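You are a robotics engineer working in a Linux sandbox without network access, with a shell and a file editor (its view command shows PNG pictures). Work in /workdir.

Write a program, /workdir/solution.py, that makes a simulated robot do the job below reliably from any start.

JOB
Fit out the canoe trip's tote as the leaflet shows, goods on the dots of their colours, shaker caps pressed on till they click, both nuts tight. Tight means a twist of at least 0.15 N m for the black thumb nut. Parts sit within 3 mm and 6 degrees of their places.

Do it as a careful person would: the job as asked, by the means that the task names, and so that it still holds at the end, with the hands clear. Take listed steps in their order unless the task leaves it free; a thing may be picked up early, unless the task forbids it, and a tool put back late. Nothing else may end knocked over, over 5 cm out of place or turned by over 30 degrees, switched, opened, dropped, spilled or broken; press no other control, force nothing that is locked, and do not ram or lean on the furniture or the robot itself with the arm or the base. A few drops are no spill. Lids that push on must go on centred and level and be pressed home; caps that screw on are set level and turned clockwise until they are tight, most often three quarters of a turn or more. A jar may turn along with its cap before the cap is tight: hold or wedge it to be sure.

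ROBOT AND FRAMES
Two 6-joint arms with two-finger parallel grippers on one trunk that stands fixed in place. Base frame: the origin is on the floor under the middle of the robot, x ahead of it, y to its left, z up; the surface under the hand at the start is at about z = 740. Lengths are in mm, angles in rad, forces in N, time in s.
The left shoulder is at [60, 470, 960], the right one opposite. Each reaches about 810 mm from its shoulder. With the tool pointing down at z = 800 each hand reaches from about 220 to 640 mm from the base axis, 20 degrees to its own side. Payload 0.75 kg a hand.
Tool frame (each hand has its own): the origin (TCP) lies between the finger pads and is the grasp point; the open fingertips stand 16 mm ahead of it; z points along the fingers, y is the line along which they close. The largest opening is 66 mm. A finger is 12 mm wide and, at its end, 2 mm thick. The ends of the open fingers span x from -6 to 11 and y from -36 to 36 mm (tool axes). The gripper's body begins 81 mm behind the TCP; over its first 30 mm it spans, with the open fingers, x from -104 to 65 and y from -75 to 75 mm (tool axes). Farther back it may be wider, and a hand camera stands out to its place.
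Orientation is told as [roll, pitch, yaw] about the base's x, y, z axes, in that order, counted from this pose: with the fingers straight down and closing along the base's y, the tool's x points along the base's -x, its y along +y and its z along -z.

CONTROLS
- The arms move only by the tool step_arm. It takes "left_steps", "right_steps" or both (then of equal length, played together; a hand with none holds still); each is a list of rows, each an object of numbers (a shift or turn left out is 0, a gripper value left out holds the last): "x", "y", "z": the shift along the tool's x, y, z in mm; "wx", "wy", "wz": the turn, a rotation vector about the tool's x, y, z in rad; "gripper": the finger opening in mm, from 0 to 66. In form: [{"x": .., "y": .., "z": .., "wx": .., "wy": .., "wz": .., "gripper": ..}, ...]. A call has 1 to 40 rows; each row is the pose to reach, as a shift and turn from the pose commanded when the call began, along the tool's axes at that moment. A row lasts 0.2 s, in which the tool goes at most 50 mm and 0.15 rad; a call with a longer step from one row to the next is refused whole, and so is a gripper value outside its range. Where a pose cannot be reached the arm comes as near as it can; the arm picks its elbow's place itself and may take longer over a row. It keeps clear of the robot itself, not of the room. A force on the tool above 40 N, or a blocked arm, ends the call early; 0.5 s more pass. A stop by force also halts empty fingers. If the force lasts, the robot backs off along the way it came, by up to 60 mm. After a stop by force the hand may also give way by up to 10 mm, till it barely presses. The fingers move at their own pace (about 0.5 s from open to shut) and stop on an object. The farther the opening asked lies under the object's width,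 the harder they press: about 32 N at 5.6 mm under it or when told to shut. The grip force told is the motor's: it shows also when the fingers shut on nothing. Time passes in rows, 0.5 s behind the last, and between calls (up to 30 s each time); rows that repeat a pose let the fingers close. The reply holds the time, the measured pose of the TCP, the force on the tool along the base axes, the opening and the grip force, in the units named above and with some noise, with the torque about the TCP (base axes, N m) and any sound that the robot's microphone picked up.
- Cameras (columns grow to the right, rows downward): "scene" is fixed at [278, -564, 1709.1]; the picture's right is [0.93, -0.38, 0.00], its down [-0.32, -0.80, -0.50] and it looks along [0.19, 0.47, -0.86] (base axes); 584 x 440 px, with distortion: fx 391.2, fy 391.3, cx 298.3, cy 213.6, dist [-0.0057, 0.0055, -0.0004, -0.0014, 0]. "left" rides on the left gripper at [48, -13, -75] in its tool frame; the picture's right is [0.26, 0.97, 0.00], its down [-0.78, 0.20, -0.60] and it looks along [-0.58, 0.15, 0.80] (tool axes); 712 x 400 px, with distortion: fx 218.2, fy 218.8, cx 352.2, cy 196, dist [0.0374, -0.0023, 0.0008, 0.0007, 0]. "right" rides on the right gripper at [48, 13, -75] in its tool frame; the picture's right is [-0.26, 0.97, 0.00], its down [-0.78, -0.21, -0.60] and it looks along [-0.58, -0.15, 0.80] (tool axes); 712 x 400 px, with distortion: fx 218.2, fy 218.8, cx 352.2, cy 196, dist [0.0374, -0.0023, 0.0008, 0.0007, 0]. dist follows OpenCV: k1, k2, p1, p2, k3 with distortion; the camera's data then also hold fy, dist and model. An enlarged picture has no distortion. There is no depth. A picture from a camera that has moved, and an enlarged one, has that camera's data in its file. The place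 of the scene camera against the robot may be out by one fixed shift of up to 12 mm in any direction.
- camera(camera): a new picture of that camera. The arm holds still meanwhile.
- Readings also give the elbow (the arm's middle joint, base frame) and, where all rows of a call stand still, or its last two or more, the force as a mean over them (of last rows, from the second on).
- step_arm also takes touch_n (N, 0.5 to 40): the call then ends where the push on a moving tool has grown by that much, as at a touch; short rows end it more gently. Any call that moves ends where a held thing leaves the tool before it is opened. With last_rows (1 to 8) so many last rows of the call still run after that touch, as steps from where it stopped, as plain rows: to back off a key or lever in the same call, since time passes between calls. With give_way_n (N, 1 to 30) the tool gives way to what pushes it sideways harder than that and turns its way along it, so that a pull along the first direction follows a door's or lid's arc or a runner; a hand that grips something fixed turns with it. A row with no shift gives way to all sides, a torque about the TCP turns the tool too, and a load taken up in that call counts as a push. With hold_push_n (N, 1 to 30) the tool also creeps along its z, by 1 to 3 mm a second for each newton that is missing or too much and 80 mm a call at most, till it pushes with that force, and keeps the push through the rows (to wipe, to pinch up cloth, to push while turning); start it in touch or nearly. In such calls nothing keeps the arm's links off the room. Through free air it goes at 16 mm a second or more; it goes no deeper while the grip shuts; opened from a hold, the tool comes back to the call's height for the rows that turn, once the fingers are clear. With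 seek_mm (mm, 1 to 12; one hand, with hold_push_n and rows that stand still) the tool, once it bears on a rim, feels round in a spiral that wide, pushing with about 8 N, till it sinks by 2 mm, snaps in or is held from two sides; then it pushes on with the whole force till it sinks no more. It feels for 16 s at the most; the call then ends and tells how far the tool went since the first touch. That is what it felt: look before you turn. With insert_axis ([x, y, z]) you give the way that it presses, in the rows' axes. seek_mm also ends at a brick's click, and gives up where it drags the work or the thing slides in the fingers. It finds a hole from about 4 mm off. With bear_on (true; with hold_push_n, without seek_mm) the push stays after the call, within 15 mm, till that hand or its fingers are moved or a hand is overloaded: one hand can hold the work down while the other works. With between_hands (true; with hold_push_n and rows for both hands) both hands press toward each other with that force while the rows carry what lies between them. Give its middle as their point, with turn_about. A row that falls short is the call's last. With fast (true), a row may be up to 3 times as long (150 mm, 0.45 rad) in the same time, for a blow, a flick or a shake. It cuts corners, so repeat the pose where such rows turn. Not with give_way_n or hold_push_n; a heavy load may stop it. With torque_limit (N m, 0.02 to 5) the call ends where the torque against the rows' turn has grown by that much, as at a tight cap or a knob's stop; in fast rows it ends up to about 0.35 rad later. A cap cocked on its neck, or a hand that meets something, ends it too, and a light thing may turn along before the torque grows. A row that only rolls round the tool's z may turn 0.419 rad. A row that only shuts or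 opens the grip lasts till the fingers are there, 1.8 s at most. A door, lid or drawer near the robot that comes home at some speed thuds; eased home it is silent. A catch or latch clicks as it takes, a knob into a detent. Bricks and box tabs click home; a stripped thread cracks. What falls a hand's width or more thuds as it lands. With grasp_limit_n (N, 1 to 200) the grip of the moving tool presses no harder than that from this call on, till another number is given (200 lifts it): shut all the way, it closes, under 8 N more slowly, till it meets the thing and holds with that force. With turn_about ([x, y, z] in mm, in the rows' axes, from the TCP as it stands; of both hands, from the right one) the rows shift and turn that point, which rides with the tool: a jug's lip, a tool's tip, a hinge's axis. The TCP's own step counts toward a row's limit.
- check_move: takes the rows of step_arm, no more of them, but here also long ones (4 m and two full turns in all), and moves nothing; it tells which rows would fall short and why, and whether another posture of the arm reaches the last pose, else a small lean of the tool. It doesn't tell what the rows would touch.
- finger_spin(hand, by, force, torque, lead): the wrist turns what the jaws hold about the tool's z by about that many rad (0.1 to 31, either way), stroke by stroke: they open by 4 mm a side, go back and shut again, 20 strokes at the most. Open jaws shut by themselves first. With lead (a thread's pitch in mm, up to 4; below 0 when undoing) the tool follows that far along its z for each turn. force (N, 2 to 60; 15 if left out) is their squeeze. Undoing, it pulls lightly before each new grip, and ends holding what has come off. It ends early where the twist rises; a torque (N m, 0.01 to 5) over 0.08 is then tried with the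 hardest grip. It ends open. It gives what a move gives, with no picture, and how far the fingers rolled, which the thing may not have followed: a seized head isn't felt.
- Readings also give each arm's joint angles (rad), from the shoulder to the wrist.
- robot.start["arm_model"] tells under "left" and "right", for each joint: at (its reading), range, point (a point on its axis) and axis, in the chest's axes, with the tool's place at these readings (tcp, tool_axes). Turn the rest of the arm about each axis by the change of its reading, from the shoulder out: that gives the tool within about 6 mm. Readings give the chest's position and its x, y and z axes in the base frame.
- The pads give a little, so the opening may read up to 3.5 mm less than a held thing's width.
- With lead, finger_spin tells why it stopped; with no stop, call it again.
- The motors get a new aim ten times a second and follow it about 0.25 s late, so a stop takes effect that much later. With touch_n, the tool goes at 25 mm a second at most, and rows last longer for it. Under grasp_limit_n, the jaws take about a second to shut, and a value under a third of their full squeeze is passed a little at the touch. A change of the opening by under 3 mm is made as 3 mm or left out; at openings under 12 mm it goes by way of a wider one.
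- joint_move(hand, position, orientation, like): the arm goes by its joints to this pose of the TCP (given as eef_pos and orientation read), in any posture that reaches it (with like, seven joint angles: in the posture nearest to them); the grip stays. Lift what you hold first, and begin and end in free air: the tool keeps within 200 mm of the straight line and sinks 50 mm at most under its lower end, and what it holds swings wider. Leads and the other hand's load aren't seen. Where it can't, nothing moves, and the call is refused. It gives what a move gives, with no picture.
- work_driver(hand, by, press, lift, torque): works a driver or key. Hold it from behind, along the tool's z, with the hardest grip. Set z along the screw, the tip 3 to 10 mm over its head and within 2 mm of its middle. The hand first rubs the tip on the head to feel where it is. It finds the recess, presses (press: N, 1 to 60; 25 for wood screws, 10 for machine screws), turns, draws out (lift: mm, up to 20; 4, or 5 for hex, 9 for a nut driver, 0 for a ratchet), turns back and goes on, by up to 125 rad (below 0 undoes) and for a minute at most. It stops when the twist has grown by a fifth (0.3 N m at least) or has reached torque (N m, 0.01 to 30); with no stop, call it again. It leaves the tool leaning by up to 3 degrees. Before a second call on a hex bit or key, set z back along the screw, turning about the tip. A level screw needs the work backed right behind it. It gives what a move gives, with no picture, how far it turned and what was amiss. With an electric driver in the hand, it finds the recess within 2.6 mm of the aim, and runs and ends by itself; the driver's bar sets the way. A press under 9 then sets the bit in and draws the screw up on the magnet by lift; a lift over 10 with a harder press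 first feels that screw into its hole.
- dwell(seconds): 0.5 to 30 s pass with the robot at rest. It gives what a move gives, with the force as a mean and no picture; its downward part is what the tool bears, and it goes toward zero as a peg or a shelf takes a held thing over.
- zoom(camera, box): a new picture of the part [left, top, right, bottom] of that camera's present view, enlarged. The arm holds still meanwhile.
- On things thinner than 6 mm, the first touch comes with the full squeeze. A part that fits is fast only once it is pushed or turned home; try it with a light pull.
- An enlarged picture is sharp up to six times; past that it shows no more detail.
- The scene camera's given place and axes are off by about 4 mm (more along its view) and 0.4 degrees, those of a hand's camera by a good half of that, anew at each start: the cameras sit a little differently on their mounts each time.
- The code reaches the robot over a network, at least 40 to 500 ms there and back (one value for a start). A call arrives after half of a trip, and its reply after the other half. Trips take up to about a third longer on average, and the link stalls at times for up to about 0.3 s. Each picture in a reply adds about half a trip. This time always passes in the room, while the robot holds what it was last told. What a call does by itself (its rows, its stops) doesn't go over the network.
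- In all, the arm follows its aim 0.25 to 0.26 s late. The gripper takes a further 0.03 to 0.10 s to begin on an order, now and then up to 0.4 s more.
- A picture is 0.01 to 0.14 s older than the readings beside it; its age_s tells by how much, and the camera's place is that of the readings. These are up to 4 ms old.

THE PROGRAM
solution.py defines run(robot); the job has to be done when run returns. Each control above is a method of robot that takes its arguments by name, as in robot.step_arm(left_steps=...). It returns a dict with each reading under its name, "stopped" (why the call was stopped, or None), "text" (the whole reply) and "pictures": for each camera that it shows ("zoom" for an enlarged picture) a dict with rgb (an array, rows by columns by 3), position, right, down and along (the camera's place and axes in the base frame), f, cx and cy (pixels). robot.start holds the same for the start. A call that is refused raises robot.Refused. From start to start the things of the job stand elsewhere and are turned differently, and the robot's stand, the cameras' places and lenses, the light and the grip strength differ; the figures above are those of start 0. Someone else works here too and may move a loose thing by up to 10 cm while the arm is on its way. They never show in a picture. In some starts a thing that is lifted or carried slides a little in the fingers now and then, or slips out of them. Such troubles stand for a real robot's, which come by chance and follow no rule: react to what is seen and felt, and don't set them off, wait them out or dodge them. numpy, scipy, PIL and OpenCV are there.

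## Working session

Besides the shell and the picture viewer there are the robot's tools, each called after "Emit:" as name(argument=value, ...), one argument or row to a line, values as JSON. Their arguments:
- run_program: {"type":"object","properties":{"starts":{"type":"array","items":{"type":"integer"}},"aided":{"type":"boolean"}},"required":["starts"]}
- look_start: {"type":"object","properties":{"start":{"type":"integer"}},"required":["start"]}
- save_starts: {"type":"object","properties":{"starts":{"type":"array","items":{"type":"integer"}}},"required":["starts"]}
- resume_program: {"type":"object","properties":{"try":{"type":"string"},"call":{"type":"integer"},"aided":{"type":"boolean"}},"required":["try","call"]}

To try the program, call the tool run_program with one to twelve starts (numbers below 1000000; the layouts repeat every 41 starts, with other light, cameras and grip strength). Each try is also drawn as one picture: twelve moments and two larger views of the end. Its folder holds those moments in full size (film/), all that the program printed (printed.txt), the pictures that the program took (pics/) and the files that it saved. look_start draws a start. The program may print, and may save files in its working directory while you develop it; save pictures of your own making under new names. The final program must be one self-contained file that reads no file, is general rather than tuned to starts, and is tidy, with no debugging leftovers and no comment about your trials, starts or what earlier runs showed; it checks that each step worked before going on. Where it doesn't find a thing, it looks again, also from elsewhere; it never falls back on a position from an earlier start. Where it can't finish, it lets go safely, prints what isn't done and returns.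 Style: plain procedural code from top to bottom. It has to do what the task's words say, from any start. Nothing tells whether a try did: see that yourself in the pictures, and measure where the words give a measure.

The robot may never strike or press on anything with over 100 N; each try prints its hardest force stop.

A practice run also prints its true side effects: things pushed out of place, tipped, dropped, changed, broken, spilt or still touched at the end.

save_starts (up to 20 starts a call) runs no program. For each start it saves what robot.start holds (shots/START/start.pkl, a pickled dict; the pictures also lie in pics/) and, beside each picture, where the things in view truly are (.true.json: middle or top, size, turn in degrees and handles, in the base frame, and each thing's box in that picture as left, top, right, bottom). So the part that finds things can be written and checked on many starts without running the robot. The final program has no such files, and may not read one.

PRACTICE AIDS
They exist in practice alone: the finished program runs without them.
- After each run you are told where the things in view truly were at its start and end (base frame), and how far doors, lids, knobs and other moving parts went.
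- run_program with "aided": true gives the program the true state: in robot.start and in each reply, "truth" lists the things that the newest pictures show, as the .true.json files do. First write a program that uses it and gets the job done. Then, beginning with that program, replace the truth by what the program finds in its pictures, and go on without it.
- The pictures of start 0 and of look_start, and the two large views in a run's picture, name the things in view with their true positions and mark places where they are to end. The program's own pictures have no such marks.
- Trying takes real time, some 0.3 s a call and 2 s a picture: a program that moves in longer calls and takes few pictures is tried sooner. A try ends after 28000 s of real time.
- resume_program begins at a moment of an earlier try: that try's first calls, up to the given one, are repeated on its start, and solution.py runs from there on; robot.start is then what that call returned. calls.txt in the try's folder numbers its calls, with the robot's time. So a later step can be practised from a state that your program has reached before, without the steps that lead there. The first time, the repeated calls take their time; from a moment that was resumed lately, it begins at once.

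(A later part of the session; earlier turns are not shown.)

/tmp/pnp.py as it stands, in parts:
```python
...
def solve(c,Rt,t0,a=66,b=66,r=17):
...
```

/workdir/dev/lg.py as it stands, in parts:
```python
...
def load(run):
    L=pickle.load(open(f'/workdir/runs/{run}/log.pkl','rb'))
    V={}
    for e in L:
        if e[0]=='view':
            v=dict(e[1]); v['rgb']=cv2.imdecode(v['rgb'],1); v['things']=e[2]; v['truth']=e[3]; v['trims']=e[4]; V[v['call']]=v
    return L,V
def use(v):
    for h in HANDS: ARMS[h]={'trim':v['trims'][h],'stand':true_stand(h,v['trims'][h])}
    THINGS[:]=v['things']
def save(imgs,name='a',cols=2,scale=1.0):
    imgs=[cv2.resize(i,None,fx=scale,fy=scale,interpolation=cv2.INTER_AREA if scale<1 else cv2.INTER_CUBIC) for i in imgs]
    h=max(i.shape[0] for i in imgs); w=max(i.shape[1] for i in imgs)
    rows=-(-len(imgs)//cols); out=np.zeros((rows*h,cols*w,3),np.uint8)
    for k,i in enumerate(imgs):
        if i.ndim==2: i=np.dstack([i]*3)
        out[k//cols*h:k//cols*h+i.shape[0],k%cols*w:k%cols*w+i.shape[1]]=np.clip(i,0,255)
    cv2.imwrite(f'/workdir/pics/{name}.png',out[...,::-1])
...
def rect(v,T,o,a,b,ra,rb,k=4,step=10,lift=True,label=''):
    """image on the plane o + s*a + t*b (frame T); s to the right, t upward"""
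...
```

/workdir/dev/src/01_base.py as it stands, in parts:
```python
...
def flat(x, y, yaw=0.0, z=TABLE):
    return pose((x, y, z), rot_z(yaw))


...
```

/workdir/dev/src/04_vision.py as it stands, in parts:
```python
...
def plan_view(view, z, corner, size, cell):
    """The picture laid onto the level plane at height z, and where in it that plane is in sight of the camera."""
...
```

Emit:
run_program(
  starts=[0,1,2,3,4,5,6,7,8,9],
)

```text
start 0: the program ran to its end; ended at 129 s after 83 calls; force stops 0; side effects: none; picture: runs/014_start0/film.png
truly, at the start (base frame, mm): plywood tote middle [449.0, -35.0, 828.0], turned -88.0 degrees; long divider middle [470.0, 220.0, 778.0], turned 0.0 degrees; short divider middle [470.0, 260.0, 778.0], turned 0.0 degrees; short divider middle [470.0, 300.0, 778.0], turned 0.0 degrees; short divider middle [470.0, 340.0, 778.0], turned 0.0 degrees; salt shaker middle [632.0, -78.0, 782.0], turned 179.0 degrees; pepper shaker middle [556.0, -261.0, 782.0], turned -3.0 degrees; cinnamon shaker middle [535.0, -472.0, 782.0], turned 107.0 degrees; chili shaker middle [440.0, -276.0, 782.0], turned 156.0 degrees; oil flask middle [320.0, -463.0, 797.0], turned 138.0 degrees; syrup flask middle [579.0, -185.0, 797.0], turned 107.0 degrees; soap flask middle [438.0, -375.0, 797.0], turned -18.0 degrees; match tin middle [593.0, -372.0, 787.0], turned -175.0 degrees; carrying bar middle [336.0, -17.0, 748.0], turned -92.0 degrees; shaker cap middle [347.0, -233.0, 747.0], turned 5.0 degrees; shaker cap middle [329.0, -352.0, 747.0], turned -74.0 degrees
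truly, at the end (base frame, mm): plywood tote middle [449.0, -35.0, 828.0], turned -88.0 degrees; long divider middle [470.0, 220.0, 778.0], turned 0.0 degrees; short divider middle [470.0, 260.0, 778.0], turned 0.0 degrees; short divider middle [470.0, 300.0, 778.0], turned 0.0 degrees; short divider middle [470.0, 340.0, 778.0], turned 0.0 degrees; salt shaker middle [632.0, -78.0, 782.0], turned 179.0 degrees; pepper shaker middle [556.0, -261.0, 782.0], turned -3.0 degrees; cinnamon shaker middle [535.0, -472.0, 782.0], turned 107.0 degrees; chili shaker middle [440.0, -276.0, 782.0], turned 156.0 degrees; oil flask middle [320.0, -463.0, 797.0], turned 138.0 degrees; syrup flask middle [579.0, -185.0, 797.0], turned 107.0 degrees; soap flask middle [438.0, -375.0, 797.0], turned -18.0 degrees; match tin middle [593.0, -372.0, 787.0], turned -175.0 degrees; carrying bar middle [336.0, -17.0, 748.0], turned -92.0 degrees; shaker cap middle [347.0, -233.0, 747.0], turned 5.0 degrees; shaker cap middle [329.0, -352.0, 747.0], turned -74.0 degrees

start 1: the program ran to its end; ended at 128 s after 82 calls; force stops 0; side effects: none; picture: runs/014_start1/film.png
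truly, at the start (base frame, mm): plywood tote middle [462.0, 4.0, 828.0], turned 88.0 degrees; long divider middle [470.0, 220.0, 778.0], turned 0.0 degrees; short divider middle [470.0, 260.0, 778.0], turned 0.0 degrees; short divider middle [470.0, 300.0, 778.0], turned 0.0 degrees; short divider middle [470.0, 340.0, 778.0], turned 0.0 degrees; salt shaker middle [492.0, -354.0, 782.0], turned -122.0 degrees; pepper shaker middle [610.0, -311.0, 782.0], turned 97.0 degrees; cinnamon shaker middle [346.0, -447.0, 782.0], turned 64.0 degrees; chili shaker middle [615.0, -81.0, 782.0], turned 134.0 degrees; oil flask middle [449.0, -224.0, 797.0], turned 171.0 degrees; syrup flask middle [718.0, -322.0, 797.0], turned -170.0 degrees; soap flask middle [315.0, -357.0, 797.0], turned 73.0 degrees; match tin middle [583.0, -483.0, 787.0], turned -84.0 degrees; carrying bar middle [339.0, 26.0, 748.0], turned -95.0 degrees; shaker cap middle [324.0, -184.0, 747.0], turned -51.0 degrees; shaker cap middle [448.0, -525.0, 747.0], turned 69.0 degrees
truly, at the end (base frame, mm): plywood tote middle [462.0, 4.0, 828.0], turned 88.0 degrees; long divider middle [470.0, 220.0, 778.0], turned 0.0 degrees; short divider middle [470.0, 260.0, 778.0], turned 0.0 degrees; short divider middle [470.0, 300.0, 778.0], turned 0.0 degrees; short divider middle [470.0, 340.0, 778.0], turned 0.0 degrees; salt shaker middle [492.0, -354.0, 782.0], turned -122.0 degrees; pepper shaker middle [610.0, -311.0, 782.0], turned 97.0 degrees; cinnamon shaker middle [346.0, -447.0, 782.0], turned 64.0 degrees; chili shaker middle [615.0, -81.0, 782.0], turned 134.0 degrees; oil flask middle [449.0, -224.0, 797.0], turned 171.0 degrees; syrup flask middle [718.0, -322.0, 797.0], turned -170.0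 degrees; soap flask middle [315.0, -357.0, 797.0], turned 73.0 degrees; match tin middle [583.0, -483.0, 787.0], turned -84.0 degrees; carrying bar middle [339.0, 26.0, 748.0], turned -95.0 degrees; shaker cap middle [324.0, -184.0, 747.0], turned -51.0 degrees; shaker cap middle [448.0, -525.0, 747.0], turned 69.0 degrees

start 2: the program ran to its end; ended at 151 s after 81 calls; force stops 0; side effects: none; picture: runs/014_start2/film.png
truly, at the start (base frame, mm): plywood tote middle [471.0, 44.0, 828.0], turned 49.0 degrees; long divider middle [420.0, 270.0, 778.0], turned 0.0 degrees; short divider middle [420.0, 310.0, 778.0], turned 0.0 degrees; short divider middle [420.0, 350.0, 778.0], turned 0.0 degrees; short divider middle [420.0, 390.0, 778.0], turned 0.0 degrees; salt shaker middle [740.0, -184.0, 782.0], turned 7.0 degrees; pepper shaker middle [463.0, -428.0, 782.0], turned 60.0 degrees; cinnamon shaker middle [648.0, -184.0, 782.0], turned -91.0 degrees; chili shaker middle [381.0, -172.0, 782.0], turned -100.0 degrees; oil flask middle [429.0, -291.0, 797.0], turned -115.0 degrees; syrup flask middle [278.0, -325.0, 797.0], turned 82.0 degrees; soap flask middle [459.0, -205.0, 797.0], turned 91.0 degrees; match tin middle [558.0, -179.0, 787.0], turned -78.0 degrees; carrying bar middle [268.0, 80.0, 748.0], turned -86.0 degrees; shaker cap middle [270.0, -169.0, 747.0], turned -157.0 degrees; shaker cap middle [293.0, -253.0, 747.0], turned -13.0 degrees
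truly, at the end (base frame, mm): plywood tote middle [471.0, 44.0, 828.0], turned 49.0 degrees; long divider middle [420.0, 270.0, 778.0], turned 0.0 degrees; short divider middle [420.0, 310.0, 778.0], turned 0.0 degrees; short divider middle [420.0, 350.0, 778.0], turned 0.0 degrees; short divider middle [420.0, 390.0, 778.0], turned 0.0 degrees; salt shaker middle [740.0, -184.0, 782.0], turned 7.0 degrees; pepper shaker middle [463.0, -428.0, 782.0], turned 60.0 degrees; cinnamon shaker middle [648.0, -184.0, 782.0], turned -91.0 degrees; chili shaker middle [381.0, -172.0, 782.0], turned -100.0 degrees; oil flask middle [429.0, -291.0, 797.0], turned -115.0 degrees; syrup flask middle [278.0, -325.0, 797.0], turned 82.0 degrees; soap flask middle [459.0, -205.0, 797.0], turned 91.0 degrees; match tin middle [558.0, -179.0, 787.0], turned -78.0 degrees; carrying bar middle [268.0, 80.0, 748.0], turned -86.0 degrees; shaker cap middle [270.0, -169.0, 747.0], turned -157.0 degrees; shaker cap middle [293.0, -253.0, 747.0], turned -13.0 degrees

start 3: the program ran to its end; ended at 147 s after 83 calls; force stops 0; side effects: none; picture: runs/014_start3/film.png
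truly, at the start (base frame, mm): plywood tote middle [558.0, 4.0, 828.0], turned 127.0 degrees; long divider middle [520.0, 220.0, 778.0], turned 0.0 degrees; short divider middle [520.0, 260.0, 778.0], turned 0.0 degrees; short divider middle [520.0, 300.0, 778.0], turned 0.0 degrees; short divider middle [520.0, 340.0, 778.0], turned 0.0 degrees; salt shaker middle [463.0, -284.0, 782.0], turned 36.0 degrees; pepper shaker middle [343.0, -392.0, 782.0], turned 90.0 degrees; cinnamon shaker middle [733.0, -302.0, 782.0], turned -19.0 degrees; chili shaker middle [515.0, -391.0, 782.0], turned -60.0 degrees; oil flask middle [585.0, -243.0, 797.0], turned -46.0 degrees; syrup flask middle [702.0, -227.0, 797.0], turned -82.0 degrees; soap flask middle [642.0, -502.0, 797.0], turned -71.0 degrees; match tin middle [614.0, -363.0, 787.0], turned -71.0 degrees; carrying bar middle [360.0, 8.0, 748.0], turned -96.0 degrees; shaker cap middle [360.0, -213.0, 747.0], turned -82.0 degrees; shaker cap middle [361.0, -297.0, 747.0], turned 146.0 degrees
truly, at the end (base frame, mm): plywood tote middle [558.0, 4.0, 828.0], turned 127.0 degrees; long divider middle [520.0, 220.0, 778.0], turned 0.0 degrees; short divider middle [520.0, 260.0, 778.0], turned 0.0 degrees; short divider middle [520.0, 300.0, 778.0], turned 0.0 degrees; short divider middle [520.0, 340.0, 778.0], turned 0.0 degrees; salt shaker middle [463.0, -284.0, 782.0], turned 36.0 degrees; pepper shaker middle [343.0, -392.0, 782.0], turned 90.0 degrees; cinnamon shaker middle [733.0, -302.0, 782.0], turned -19.0 degrees; chili shaker middle [515.0, -391.0, 782.0], turned -60.0 degrees; oil flask middle [585.0, -243.0, 797.0], turned -46.0 degrees; syrup flask middle [702.0, -227.0, 797.0], turned -82.0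 degrees; soap flask middle [642.0, -502.0, 797.0], turned -71.0 degrees; match tin middle [614.0, -363.0, 787.0], turned -71.0 degrees; carrying bar middle [360.0, 8.0, 748.0], turned -96.0 degrees; shaker cap middle [360.0, -213.0, 747.0], turned -82.0 degrees; shaker cap middle [361.0, -297.0, 747.0], turned 146.0 degrees

start 4: the program ran to its end; ended at 124 s after 82 calls; force stops 0; side effects: none; picture: runs/014_start4/film.png
truly, at the start (base frame, mm): plywood tote middle [429.0, 55.0, 828.0], turned -91.0 degrees; long divider middle [420.0, 270.0, 778.0], turned 0.0 degrees; short divider middle [420.0, 310.0, 778.0], turned 0.0 degrees; short divider middle [420.0, 350.0, 778.0], turned 0.0 degrees; short divider middle [420.0, 390.0, 778.0], turned 0.0 degrees; salt shaker middle [436.0, -265.0, 782.0], turned -25.0 degrees; pepper shaker middle [588.0, 95.0, 782.0], turned -56.0 degrees; cinnamon shaker middle [677.0, -338.0, 782.0], turned 11.0 degrees; chili shaker middle [536.0, -208.0, 782.0], turned -29.0 degrees; oil flask middle [368.0, -390.0, 797.0], turned 2.0 degrees; syrup flask middle [462.0, -141.0, 797.0], turned -5.0 degrees; soap flask middle [508.0, -364.0, 797.0], turned -173.0 degrees; match tin middle [648.0, -190.0, 787.0], turned -157.0 degrees; carrying bar middle [286.0, 84.0, 748.0], turned 93.0 degrees; shaker cap middle [306.0, -138.0, 747.0], turned -161.0 degrees; shaker cap middle [325.0, -465.0, 747.0], turned -172.0 degrees
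truly, at the end (base frame, mm): plywood tote middle [429.0, 55.0, 828.0], turned -91.0 degrees; long divider middle [420.0, 270.0, 778.0], turned 0.0 degrees; short divider middle [420.0, 310.0, 778.0], turned 0.0 degrees; short divider middle [420.0, 350.0, 778.0], turned 0.0 degrees; short divider middle [420.0, 390.0, 778.0], turned 0.0 degrees; salt shaker middle [436.0, -265.0, 782.0], turned -25.0 degrees; pepper shaker middle [588.0, 95.0, 782.0], turned -56.0 degrees; cinnamon shaker middle [677.0, -338.0, 782.0], turned 11.0 degrees; chili shaker middle [536.0, -208.0, 782.0], turned -29.0 degrees; oil flask middle [368.0, -390.0, 797.0], turned 2.0 degrees; syrup flask middle [462.0, -141.0, 797.0], turned -5.0 degrees; soap flask middle [508.0, -364.0, 797.0], turned -173.0 degrees; match tin middle [648.0, -190.0, 787.0], turned -157.0 degrees; carrying bar middle [286.0, 84.0, 748.0], turned 93.0 degrees; shaker cap middle [306.0, -138.0, 747.0], turned -161.0 degrees; shaker cap middle [325.0, -465.0, 747.0], turned -172.0 degrees

start 5: the program ran to its end; ended at 143 s after 83 calls; force stops 0; side effects: none; picture: runs/014_start5/film.png
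truly, at the start (base frame, mm): plywood tote middle [434.0, 13.0, 828.0], turned -91.0 degrees; long divider middle [420.0, 270.0, 778.0], turned 0.0 degrees; short divider middle [420.0, 310.0, 778.0], turned 0.0 degrees; short divider middle [420.0, 350.0, 778.0], turned 0.0 degrees; short divider middle [420.0, 390.0, 778.0], turned 0.0 degrees; salt shaker middle [401.0, -217.0, 782.0], turned -54.0 degrees; pepper shaker middle [553.0, -86.0, 782.0], turned -93.0 degrees; cinnamon shaker middle [518.0, -247.0, 782.0], turned 142.0 degrees; chili shaker middle [538.0, -365.0, 782.0], turned -115.0 degrees; oil flask middle [452.0, -449.0, 797.0], turned 132.0 degrees; syrup flask middle [454.0, -371.0, 797.0], turned -1.0 degrees; soap flask middle [375.0, -331.0, 797.0], turned -53.0 degrees; match tin middle [693.0, -174.0, 787.0], turned 122.0 degrees; carrying bar middle [290.0, 42.0, 748.0], turned 88.0 degrees; shaker cap middle [298.0, -173.0, 747.0], turned -76.0 degrees; shaker cap middle [283.0, -355.0, 747.0], turned -48.0 degrees
truly, at the end (base frame, mm): plywood tote middle [434.0, 13.0, 828.0], turned -91.0 degrees; long divider middle [420.0, 270.0, 778.0], turned 0.0 degrees; short divider middle [420.0, 310.0, 778.0], turned 0.0 degrees; short divider middle [420.0, 350.0, 778.0], turned 0.0 degrees; short divider middle [420.0, 390.0, 778.0], turned 0.0 degrees; salt shaker middle [401.0, -217.0, 782.0], turned -54.0 degrees; pepper shaker middle [553.0, -86.0, 782.0], turned -93.0 degrees; cinnamon shaker middle [518.0, -247.0, 782.0], turned 142.0 degrees; chili shaker middle [538.0, -365.0, 782.0], turned -115.0 degrees; oil flask middle [452.0, -449.0, 797.0], turned 132.0 degrees; syrup flask middle [454.0, -371.0, 797.0], turned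 -1.0 degrees; soap flask middle [375.0, -331.0, 797.0], turned -53.0 degrees; match tin middle [693.0, -174.0, 787.0], turned 122.0 degrees; carrying bar middle [290.0, 42.0, 748.0], turned 88.0 degrees; shaker cap middle [298.0, -173.0, 747.0], turned -76.0 degrees; shaker cap middle [283.0, -355.0, 747.0], turned -48.0 degrees

start 6: the program ran to its end; ended at 131 s after 82 calls; force stops 0; side effects: none; picture: runs/014_start6/film.png
truly, at the start (base frame, mm): plywood tote middle [596.0, 81.0, 828.0], turned 106.0 degrees; long divider middle [520.0, 270.0, 778.0], turned 0.0 degrees; short divider middle [520.0, 310.0, 778.0], turned 0.0 degrees; short divider middle [520.0, 350.0, 778.0], turned 0.0 degrees; short divider middle [520.0, 390.0, 778.0], turned 0.0 degrees; salt shaker middle [435.0, -425.0, 782.0], turned 92.0 degrees; pepper shaker middle [557.0, -151.0, 782.0], turned 124.0 degrees; cinnamon shaker middle [637.0, -239.0, 782.0], turned -7.0 degrees; chili shaker middle [371.0, -177.0, 782.0], turned -88.0 degrees; oil flask middle [527.0, -251.0, 797.0], turned -38.0 degrees; syrup flask middle [714.0, -308.0, 797.0], turned 59.0 degrees; soap flask middle [716.0, -148.0, 797.0], turned -166.0 degrees; match tin middle [662.0, -444.0, 787.0], turned 136.0 degrees; carrying bar middle [386.0, 29.0, 748.0], turned 102.0 degrees; shaker cap middle [460.0, -332.0, 747.0], turned 64.0 degrees; shaker cap middle [367.0, -311.0, 747.0], turned 98.0 degrees
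truly, at the end (base frame, mm): plywood tote middle [596.0, 81.0, 828.0], turned 106.0 degrees; long divider middle [520.0, 270.0, 778.0], turned 0.0 degrees; short divider middle [520.0, 310.0, 778.0], turned 0.0 degrees; short divider middle [520.0, 350.0, 778.0], turned 0.0 degrees; short divider middle [520.0, 390.0, 778.0], turned 0.0 degrees; salt shaker middle [435.0, -425.0, 782.0], turned 92.0 degrees; pepper shaker middle [557.0, -151.0, 782.0], turned 124.0 degrees; cinnamon shaker middle [637.0, -239.0, 782.0], turned -7.0 degrees; chili shaker middle [371.0, -177.0, 782.0], turned -88.0 degrees; oil flask middle [527.0, -251.0, 797.0], turned -38.0 degrees; syrup flask middle [714.0, -308.0, 797.0], turned 59.0 degrees; soap flask middle [716.0, -148.0, 797.0], turned -166.0 degrees; match tin middle [662.0, -444.0, 787.0], turned 136.0 degrees; carrying bar middle [386.0, 29.0, 748.0], turned 102.0 degrees; shaker cap middle [460.0, -332.0, 747.0], turned 64.0 degrees; shaker cap middle [367.0, -311.0, 747.0], turned 98.0 degrees

start 7: the program ran to its end; ended at 130 s after 83 calls; force stops 0; side effects: none; picture: runs/014_start7/film.png
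truly, at the start (base frame, mm): plywood tote middle [410.0, 77.0, 828.0], turned -86.0 degrees; long divider middle [420.0, 270.0, 778.0], turned 0.0 degrees; short divider middle [420.0, 310.0, 778.0], turned 0.0 degrees; short divider middle [420.0, 350.0, 778.0], turned 0.0 degrees; short divider middle [420.0, 390.0, 778.0], turned 0.0 degrees; salt shaker middle [398.0, -250.0, 782.0], turned 165.0 degrees; pepper shaker middle [550.0, 130.0, 782.0], turned 48.0 degrees; cinnamon shaker middle [565.0, 38.0, 782.0], turned -6.0 degrees; chili shaker middle [533.0, -427.0, 782.0], turned 178.0 degrees; oil flask middle [366.0, -176.0, 797.0], turned -10.0 degrees; syrup flask middle [544.0, -132.0, 797.0], turned -156.0 degrees; soap flask middle [551.0, -275.0, 797.0], turned -62.0 degrees; match tin middle [562.0, -47.0, 787.0], turned 65.0 degrees; carrying bar middle [271.0, 52.0, 748.0], turned -87.0 degrees; shaker cap middle [279.0, -198.0, 747.0], turned -109.0 degrees; shaker cap middle [329.0, -424.0, 747.0], turned -160.0 degrees
truly, at the end (base frame, mm): plywood tote middle [410.0, 77.0, 828.0], turned -86.0 degrees; long divider middle [420.0, 270.0, 778.0], turned 0.0 degrees; short divider middle [420.0, 310.0, 778.0], turned 0.0 degrees; short divider middle [420.0, 350.0, 778.0], turned 0.0 degrees; short divider middle [420.0, 390.0, 778.0], turned 0.0 degrees; salt shaker middle [398.0, -250.0, 782.0], turned 165.0 degrees; pepper shaker middle [550.0, 130.0, 782.0], turned 48.0 degrees; cinnamon shaker middle [565.0, 38.0, 782.0], turned -6.0 degrees; chili shaker middle [533.0, -427.0, 782.0], turned 178.0 degrees; oil flask middle [366.0, -176.0, 797.0], turned -10.0 degrees; syrup flask middle [544.0, -132.0, 797.0], turned -156.0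 degrees; soap flask middle [551.0, -275.0, 797.0], turned -62.0 degrees; match tin middle [562.0, -47.0, 787.0], turned 65.0 degrees; carrying bar middle [271.0, 52.0, 748.0], turned -87.0 degrees; shaker cap middle [279.0, -198.0, 747.0], turned -109.0 degrees; shaker cap middle [329.0, -424.0, 747.0], turned -160.0 degrees

start 8: the program ran to its end; ended at 137 s after 83 calls; force stops 0; side effects: none; picture: runs/014_start8/film.png
truly, at the start (base frame, mm): plywood tote middle [457.0, 26.0, 828.0], turned -92.0 degrees; long divider middle [470.0, 220.0, 778.0], turned 0.0 degrees; short divider middle [470.0, 260.0, 778.0], turned 0.0 degrees; short divider middle [470.0, 300.0, 778.0], turned 0.0 degrees; short divider middle [470.0, 340.0, 778.0], turned 0.0 degrees; salt shaker middle [426.0, -207.0, 782.0], turned -80.0 degrees; pepper shaker middle [550.0, -229.0, 782.0], turned 67.0 degrees; cinnamon shaker middle [573.0, -386.0, 782.0], turned -35.0 degrees; chili shaker middle [588.0, -29.0, 782.0], turned 128.0 degrees; oil flask middle [409.0, -473.0, 797.0], turned -11.0 degrees; syrup flask middle [585.0, -510.0, 797.0], turned 144.0 degrees; soap flask middle [650.0, -167.0, 797.0], turned -51.0 degrees; match tin middle [685.0, -312.0, 787.0], turned -93.0 degrees; carrying bar middle [329.0, -21.0, 748.0], turned -89.0 degrees; shaker cap middle [339.0, -225.0, 747.0], turned -98.0 degrees; shaker cap middle [350.0, -328.0, 747.0], turned -79.0 degrees
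truly, at the end (base frame, mm): plywood tote middle [457.0, 26.0, 828.0], turned -92.0 degrees; long divider middle [470.0, 220.0, 778.0], turned 0.0 degrees; short divider middle [470.0, 260.0, 778.0], turned 0.0 degrees; short divider middle [470.0, 300.0, 778.0], turned 0.0 degrees; short divider middle [470.0, 340.0, 778.0], turned 0.0 degrees; salt shaker middle [426.0, -207.0, 782.0], turned -80.0 degrees; cinnamon shaker middle [573.0, -386.0, 782.0], turned -35.0 degrees; chili shaker middle [588.0, -29.0, 782.0], turned 128.0 degrees; oil flask middle [409.0, -473.0, 797.0], turned -11.0 degrees; syrup flask middle [585.0, -510.0, 797.0], turned 144.0 degrees; match tin middle [685.0, -312.0, 787.0], turned -93.0 degrees; carrying bar middle [329.0, -21.0, 748.0], turned -89.0 degrees; shaker cap middle [339.0, -225.0, 747.0], turned -98.0 degrees; shaker cap middle [350.0, -328.0, 747.0], turned -79.0 degrees; shaker cap middle [432.0, -371.0, 747.0], turned -128.0 degrees; shaker cap middle [315.0, -407.0, 747.0], turned 90.0 degrees

start 9: the program ran to its end; ended at 153 s after 83 calls; force stops 0; side effects: none; picture: runs/014_start9/film.png
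truly, at the start (base frame, mm): plywood tote middle [482.0, -27.0, 828.0], turned 82.0 degrees; long divider middle [470.0, 170.0, 778.0], turned 0.0 degrees; short divider middle [470.0, 210.0, 778.0], turned 0.0 degrees; short divider middle [470.0, 250.0, 778.0], turned 0.0 degrees; short divider middle [470.0, 290.0, 778.0], turned 0.0 degrees; salt shaker middle [635.0, -212.0, 782.0], turned -39.0 degrees; pepper shaker middle [548.0, -239.0, 782.0], turned -81.0 degrees; cinnamon shaker middle [475.0, -258.0, 782.0], turned -96.0 degrees; chili shaker middle [315.0, -432.0, 782.0], turned -90.0 degrees; oil flask middle [728.0, -378.0, 797.0], turned -118.0 degrees; syrup flask middle [677.0, -493.0, 797.0], turned 5.0 degrees; soap flask middle [371.0, -542.0, 797.0], turned 138.0 degrees; match tin middle [601.0, -402.0, 787.0], turned -73.0 degrees; carrying bar middle [332.0, -52.0, 748.0], turned -88.0 degrees; shaker cap middle [396.0, -281.0, 747.0], turned -63.0 degrees; shaker cap middle [506.0, -354.0, 747.0], turned 148.0 degrees
truly, at the end (base frame, mm): plywood tote middle [482.0, -27.0, 828.0], turned 82.0 degrees; long divider middle [470.0, 170.0, 778.0], turned 0.0 degrees; short divider middle [470.0, 210.0, 778.0], turned 0.0 degrees; short divider middle [470.0, 250.0, 778.0], turned 0.0 degrees; short divider middle [470.0, 290.0, 778.0], turned 0.0 degrees; salt shaker middle [635.0, -212.0, 782.0], turned -39.0 degrees; pepper shaker middle [548.0, -239.0, 782.0], turned -81.0 degrees; cinnamon shaker middle [475.0, -258.0, 782.0], turned -96.0 degrees; chili shaker middle [315.0, -432.0, 782.0], turned -90.0 degrees; oil flask middle [728.0, -378.0, 797.0], turned -118.0 degrees; syrup flask middle [677.0, -493.0, 797.0], turned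 5.0 degrees; soap flask middle [371.0, -542.0, 797.0], turned 138.0 degrees; match tin middle [601.0, -402.0, 787.0], turned -73.0 degrees; carrying bar middle [332.0, -52.0, 748.0], turned -88.0 degrees; shaker cap middle [396.0, -281.0, 747.0], turned -63.0 degrees; shaker cap middle [506.0, -354.0, 747.0], turned 148.0 degrees
```

```bash
cd /workdir/dev; grep -h 'reach\|!!' ../runs/014_start*/dbg.txt | cut -d']' -f2 | sort | uniq -c; cat >> lg.py <<'EOF'
def survey_of(run):
    L,V=load(run); vs=[V[c] for c in [e for e in L if e[0]=='survey'][0][1]]; use(vs[-1]); return L,vs
def truth_of(s):
    import json,glob
    d={}
    for f in glob.glob(f'/workdir/shots/{s}/pics/*.true.json'):
        e=json.load(open(f)); e=e if isinstance(e,list) else e.get('things',e)
        for t in e: d[(t['name'],tuple(t['centre']))]=t
    return list(d.values())
def mosaic(vs,z=740,cell=2.5):
    corner=(150,-750); size=(int(800/cell),int(1500/cell))
    st=[]
    for v in vs:
        im,seen=plan_view(v,z,corner,size,cell); im[~seen]=np.nan; st.append(im)
    st=np.array(st); m=np.nan_to_num(np.nanmedian(st,0)); n=(~np.isnan(st[...,0])).sum(0)
    return m.transpose(1,0,2)[::-1,::-1].copy(),n.T[::-1,::-1]
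EOF
python3 -W ignore - <<'EOF'
from lg import *
ims=[]
for s in range(10):
    L,vs=survey_of(f'014_start{s}')
    m,n=mosaic(vs); ims.append(m)
ims.append(n*25); 
save(ims,'a',3)
EOF
```

```text
(no output)
```

View /workdir/pics/a.png

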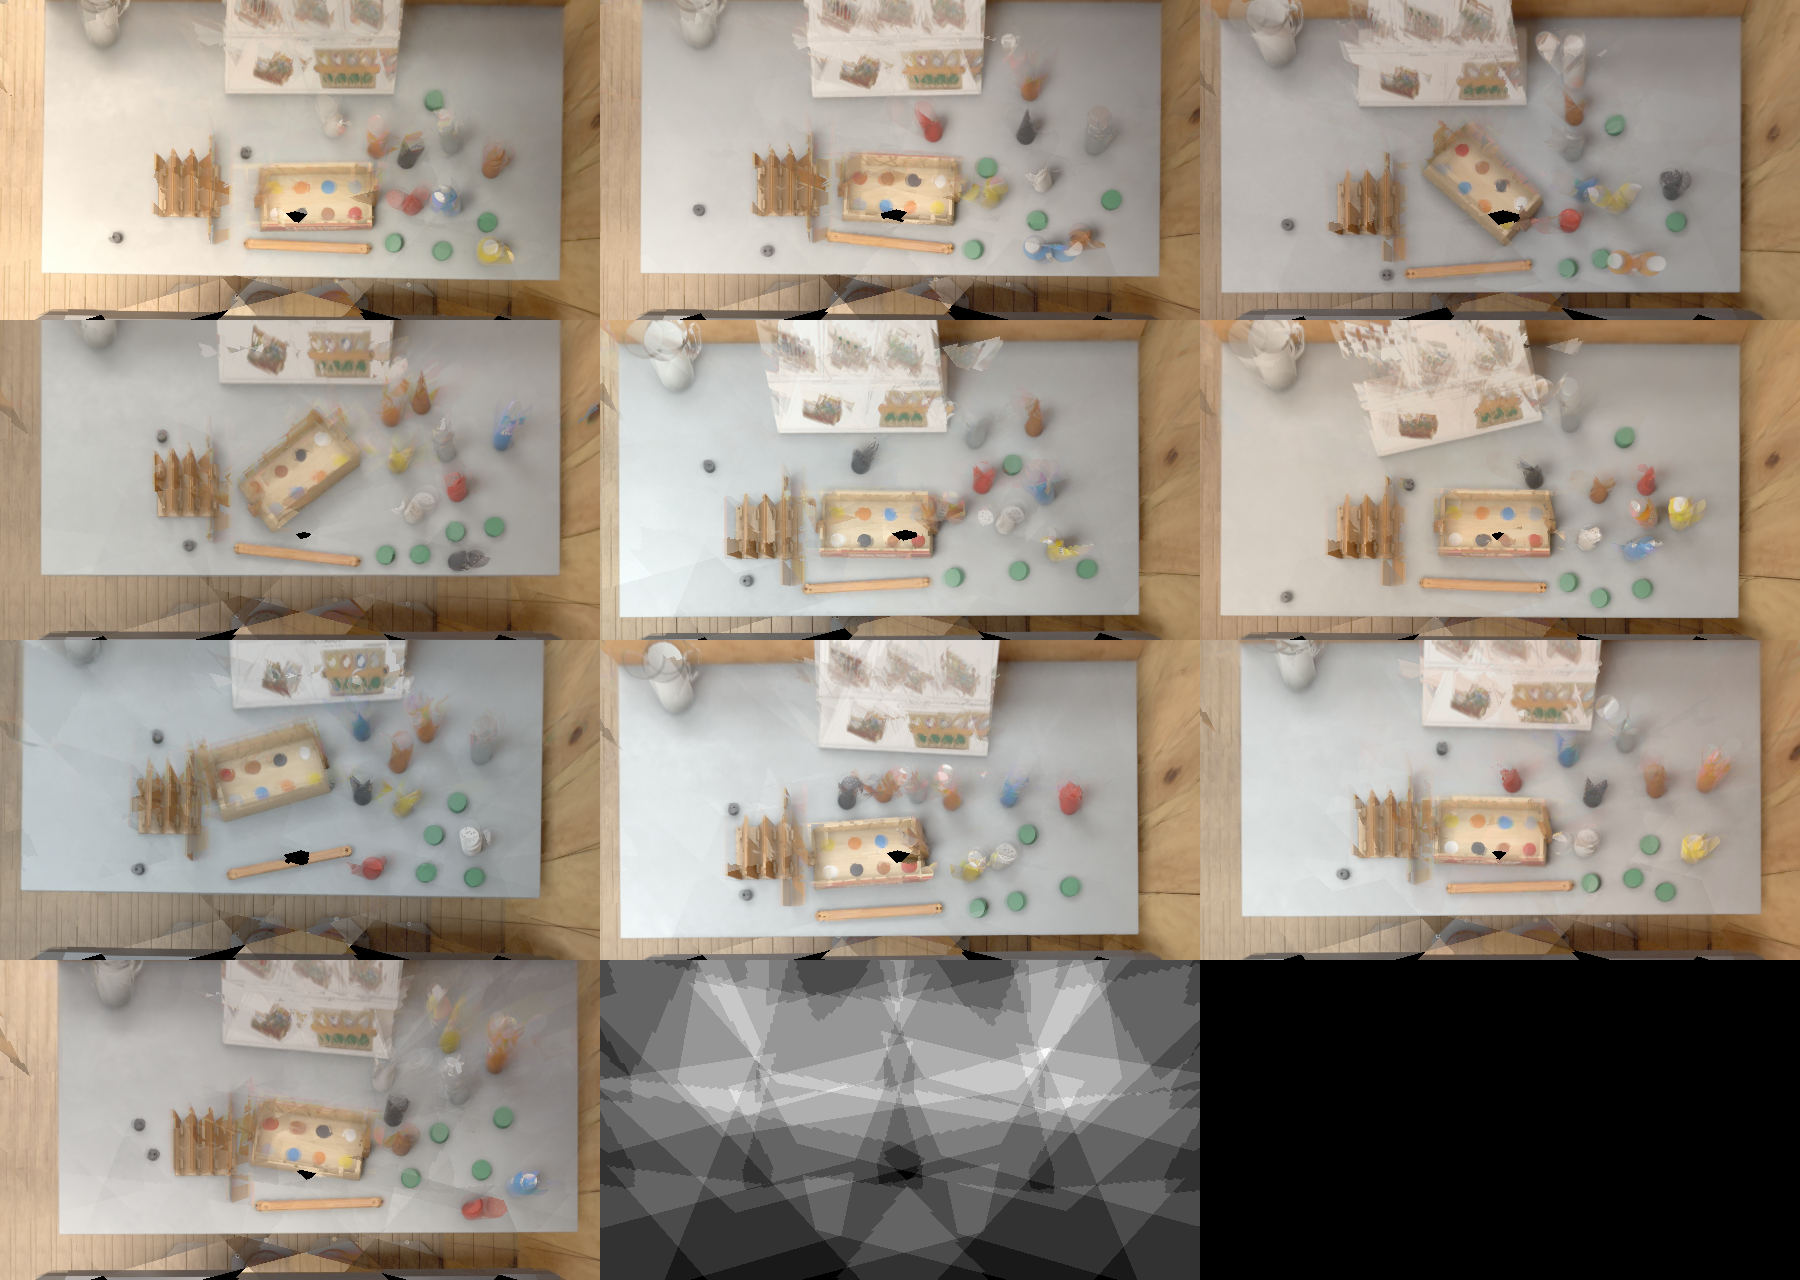

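```bash
cd /workdir/dev; python3 -W ignore - <<'EOF'
from lg import *
L,V=load('012_start0')
X,Y,Z=np.eye(3)
ims=[]
# leaflet corners by triangulation of views 23 and 26
def ray(v,u,w): return v['pose'][:3,3],v['pose'][:3,:3]@np.array([(u-v['cx'])/v['f'],(w-v['cy'])/v['f'],1])
def tri(*rs):
    A=np.zeros((3,3));b=np.zeros(3)
    for o,d in rs:
        d=d/np.linalg.norm(d);M=np.eye(3)-np.outer(d,d);A+=M;b+=M@o
    return np.linalg.solve(A,b)
k=1/0.8
print(tri(ray(V[23],(752-570)*k,(966-954)*k),ray(V[26],(1420-1140)*k,(983-954)*k)))
print(tri(ray(V[23],(936-570)*k,(969-954)*k),ray(V[26],(1595-1140)*k,(980-954)*k)))
print(tri(ray(V[23],(757-570)*k,(1095-954)*k),ray(V[26],(1432-1140)*k,(1121-954)*k)))
for ang in (60,68):
  a=np.radians(ang)
  for c in (23,26):
    ims.append(rect(V[c],flat(712,-30),(0,0,0),-Y,(np.cos(a),0,np.sin(a)),(-240,240),(-30,340),1.5,20,label=' %d'%ang))
save(ims,'a',2)
EOF
```

```text
[ 715.38566989 -233.34842722  740.88406445]
[712.14613516 184.1416739  745.62411271]
[ 860.60557035 -231.19343225 1009.32427108]
```

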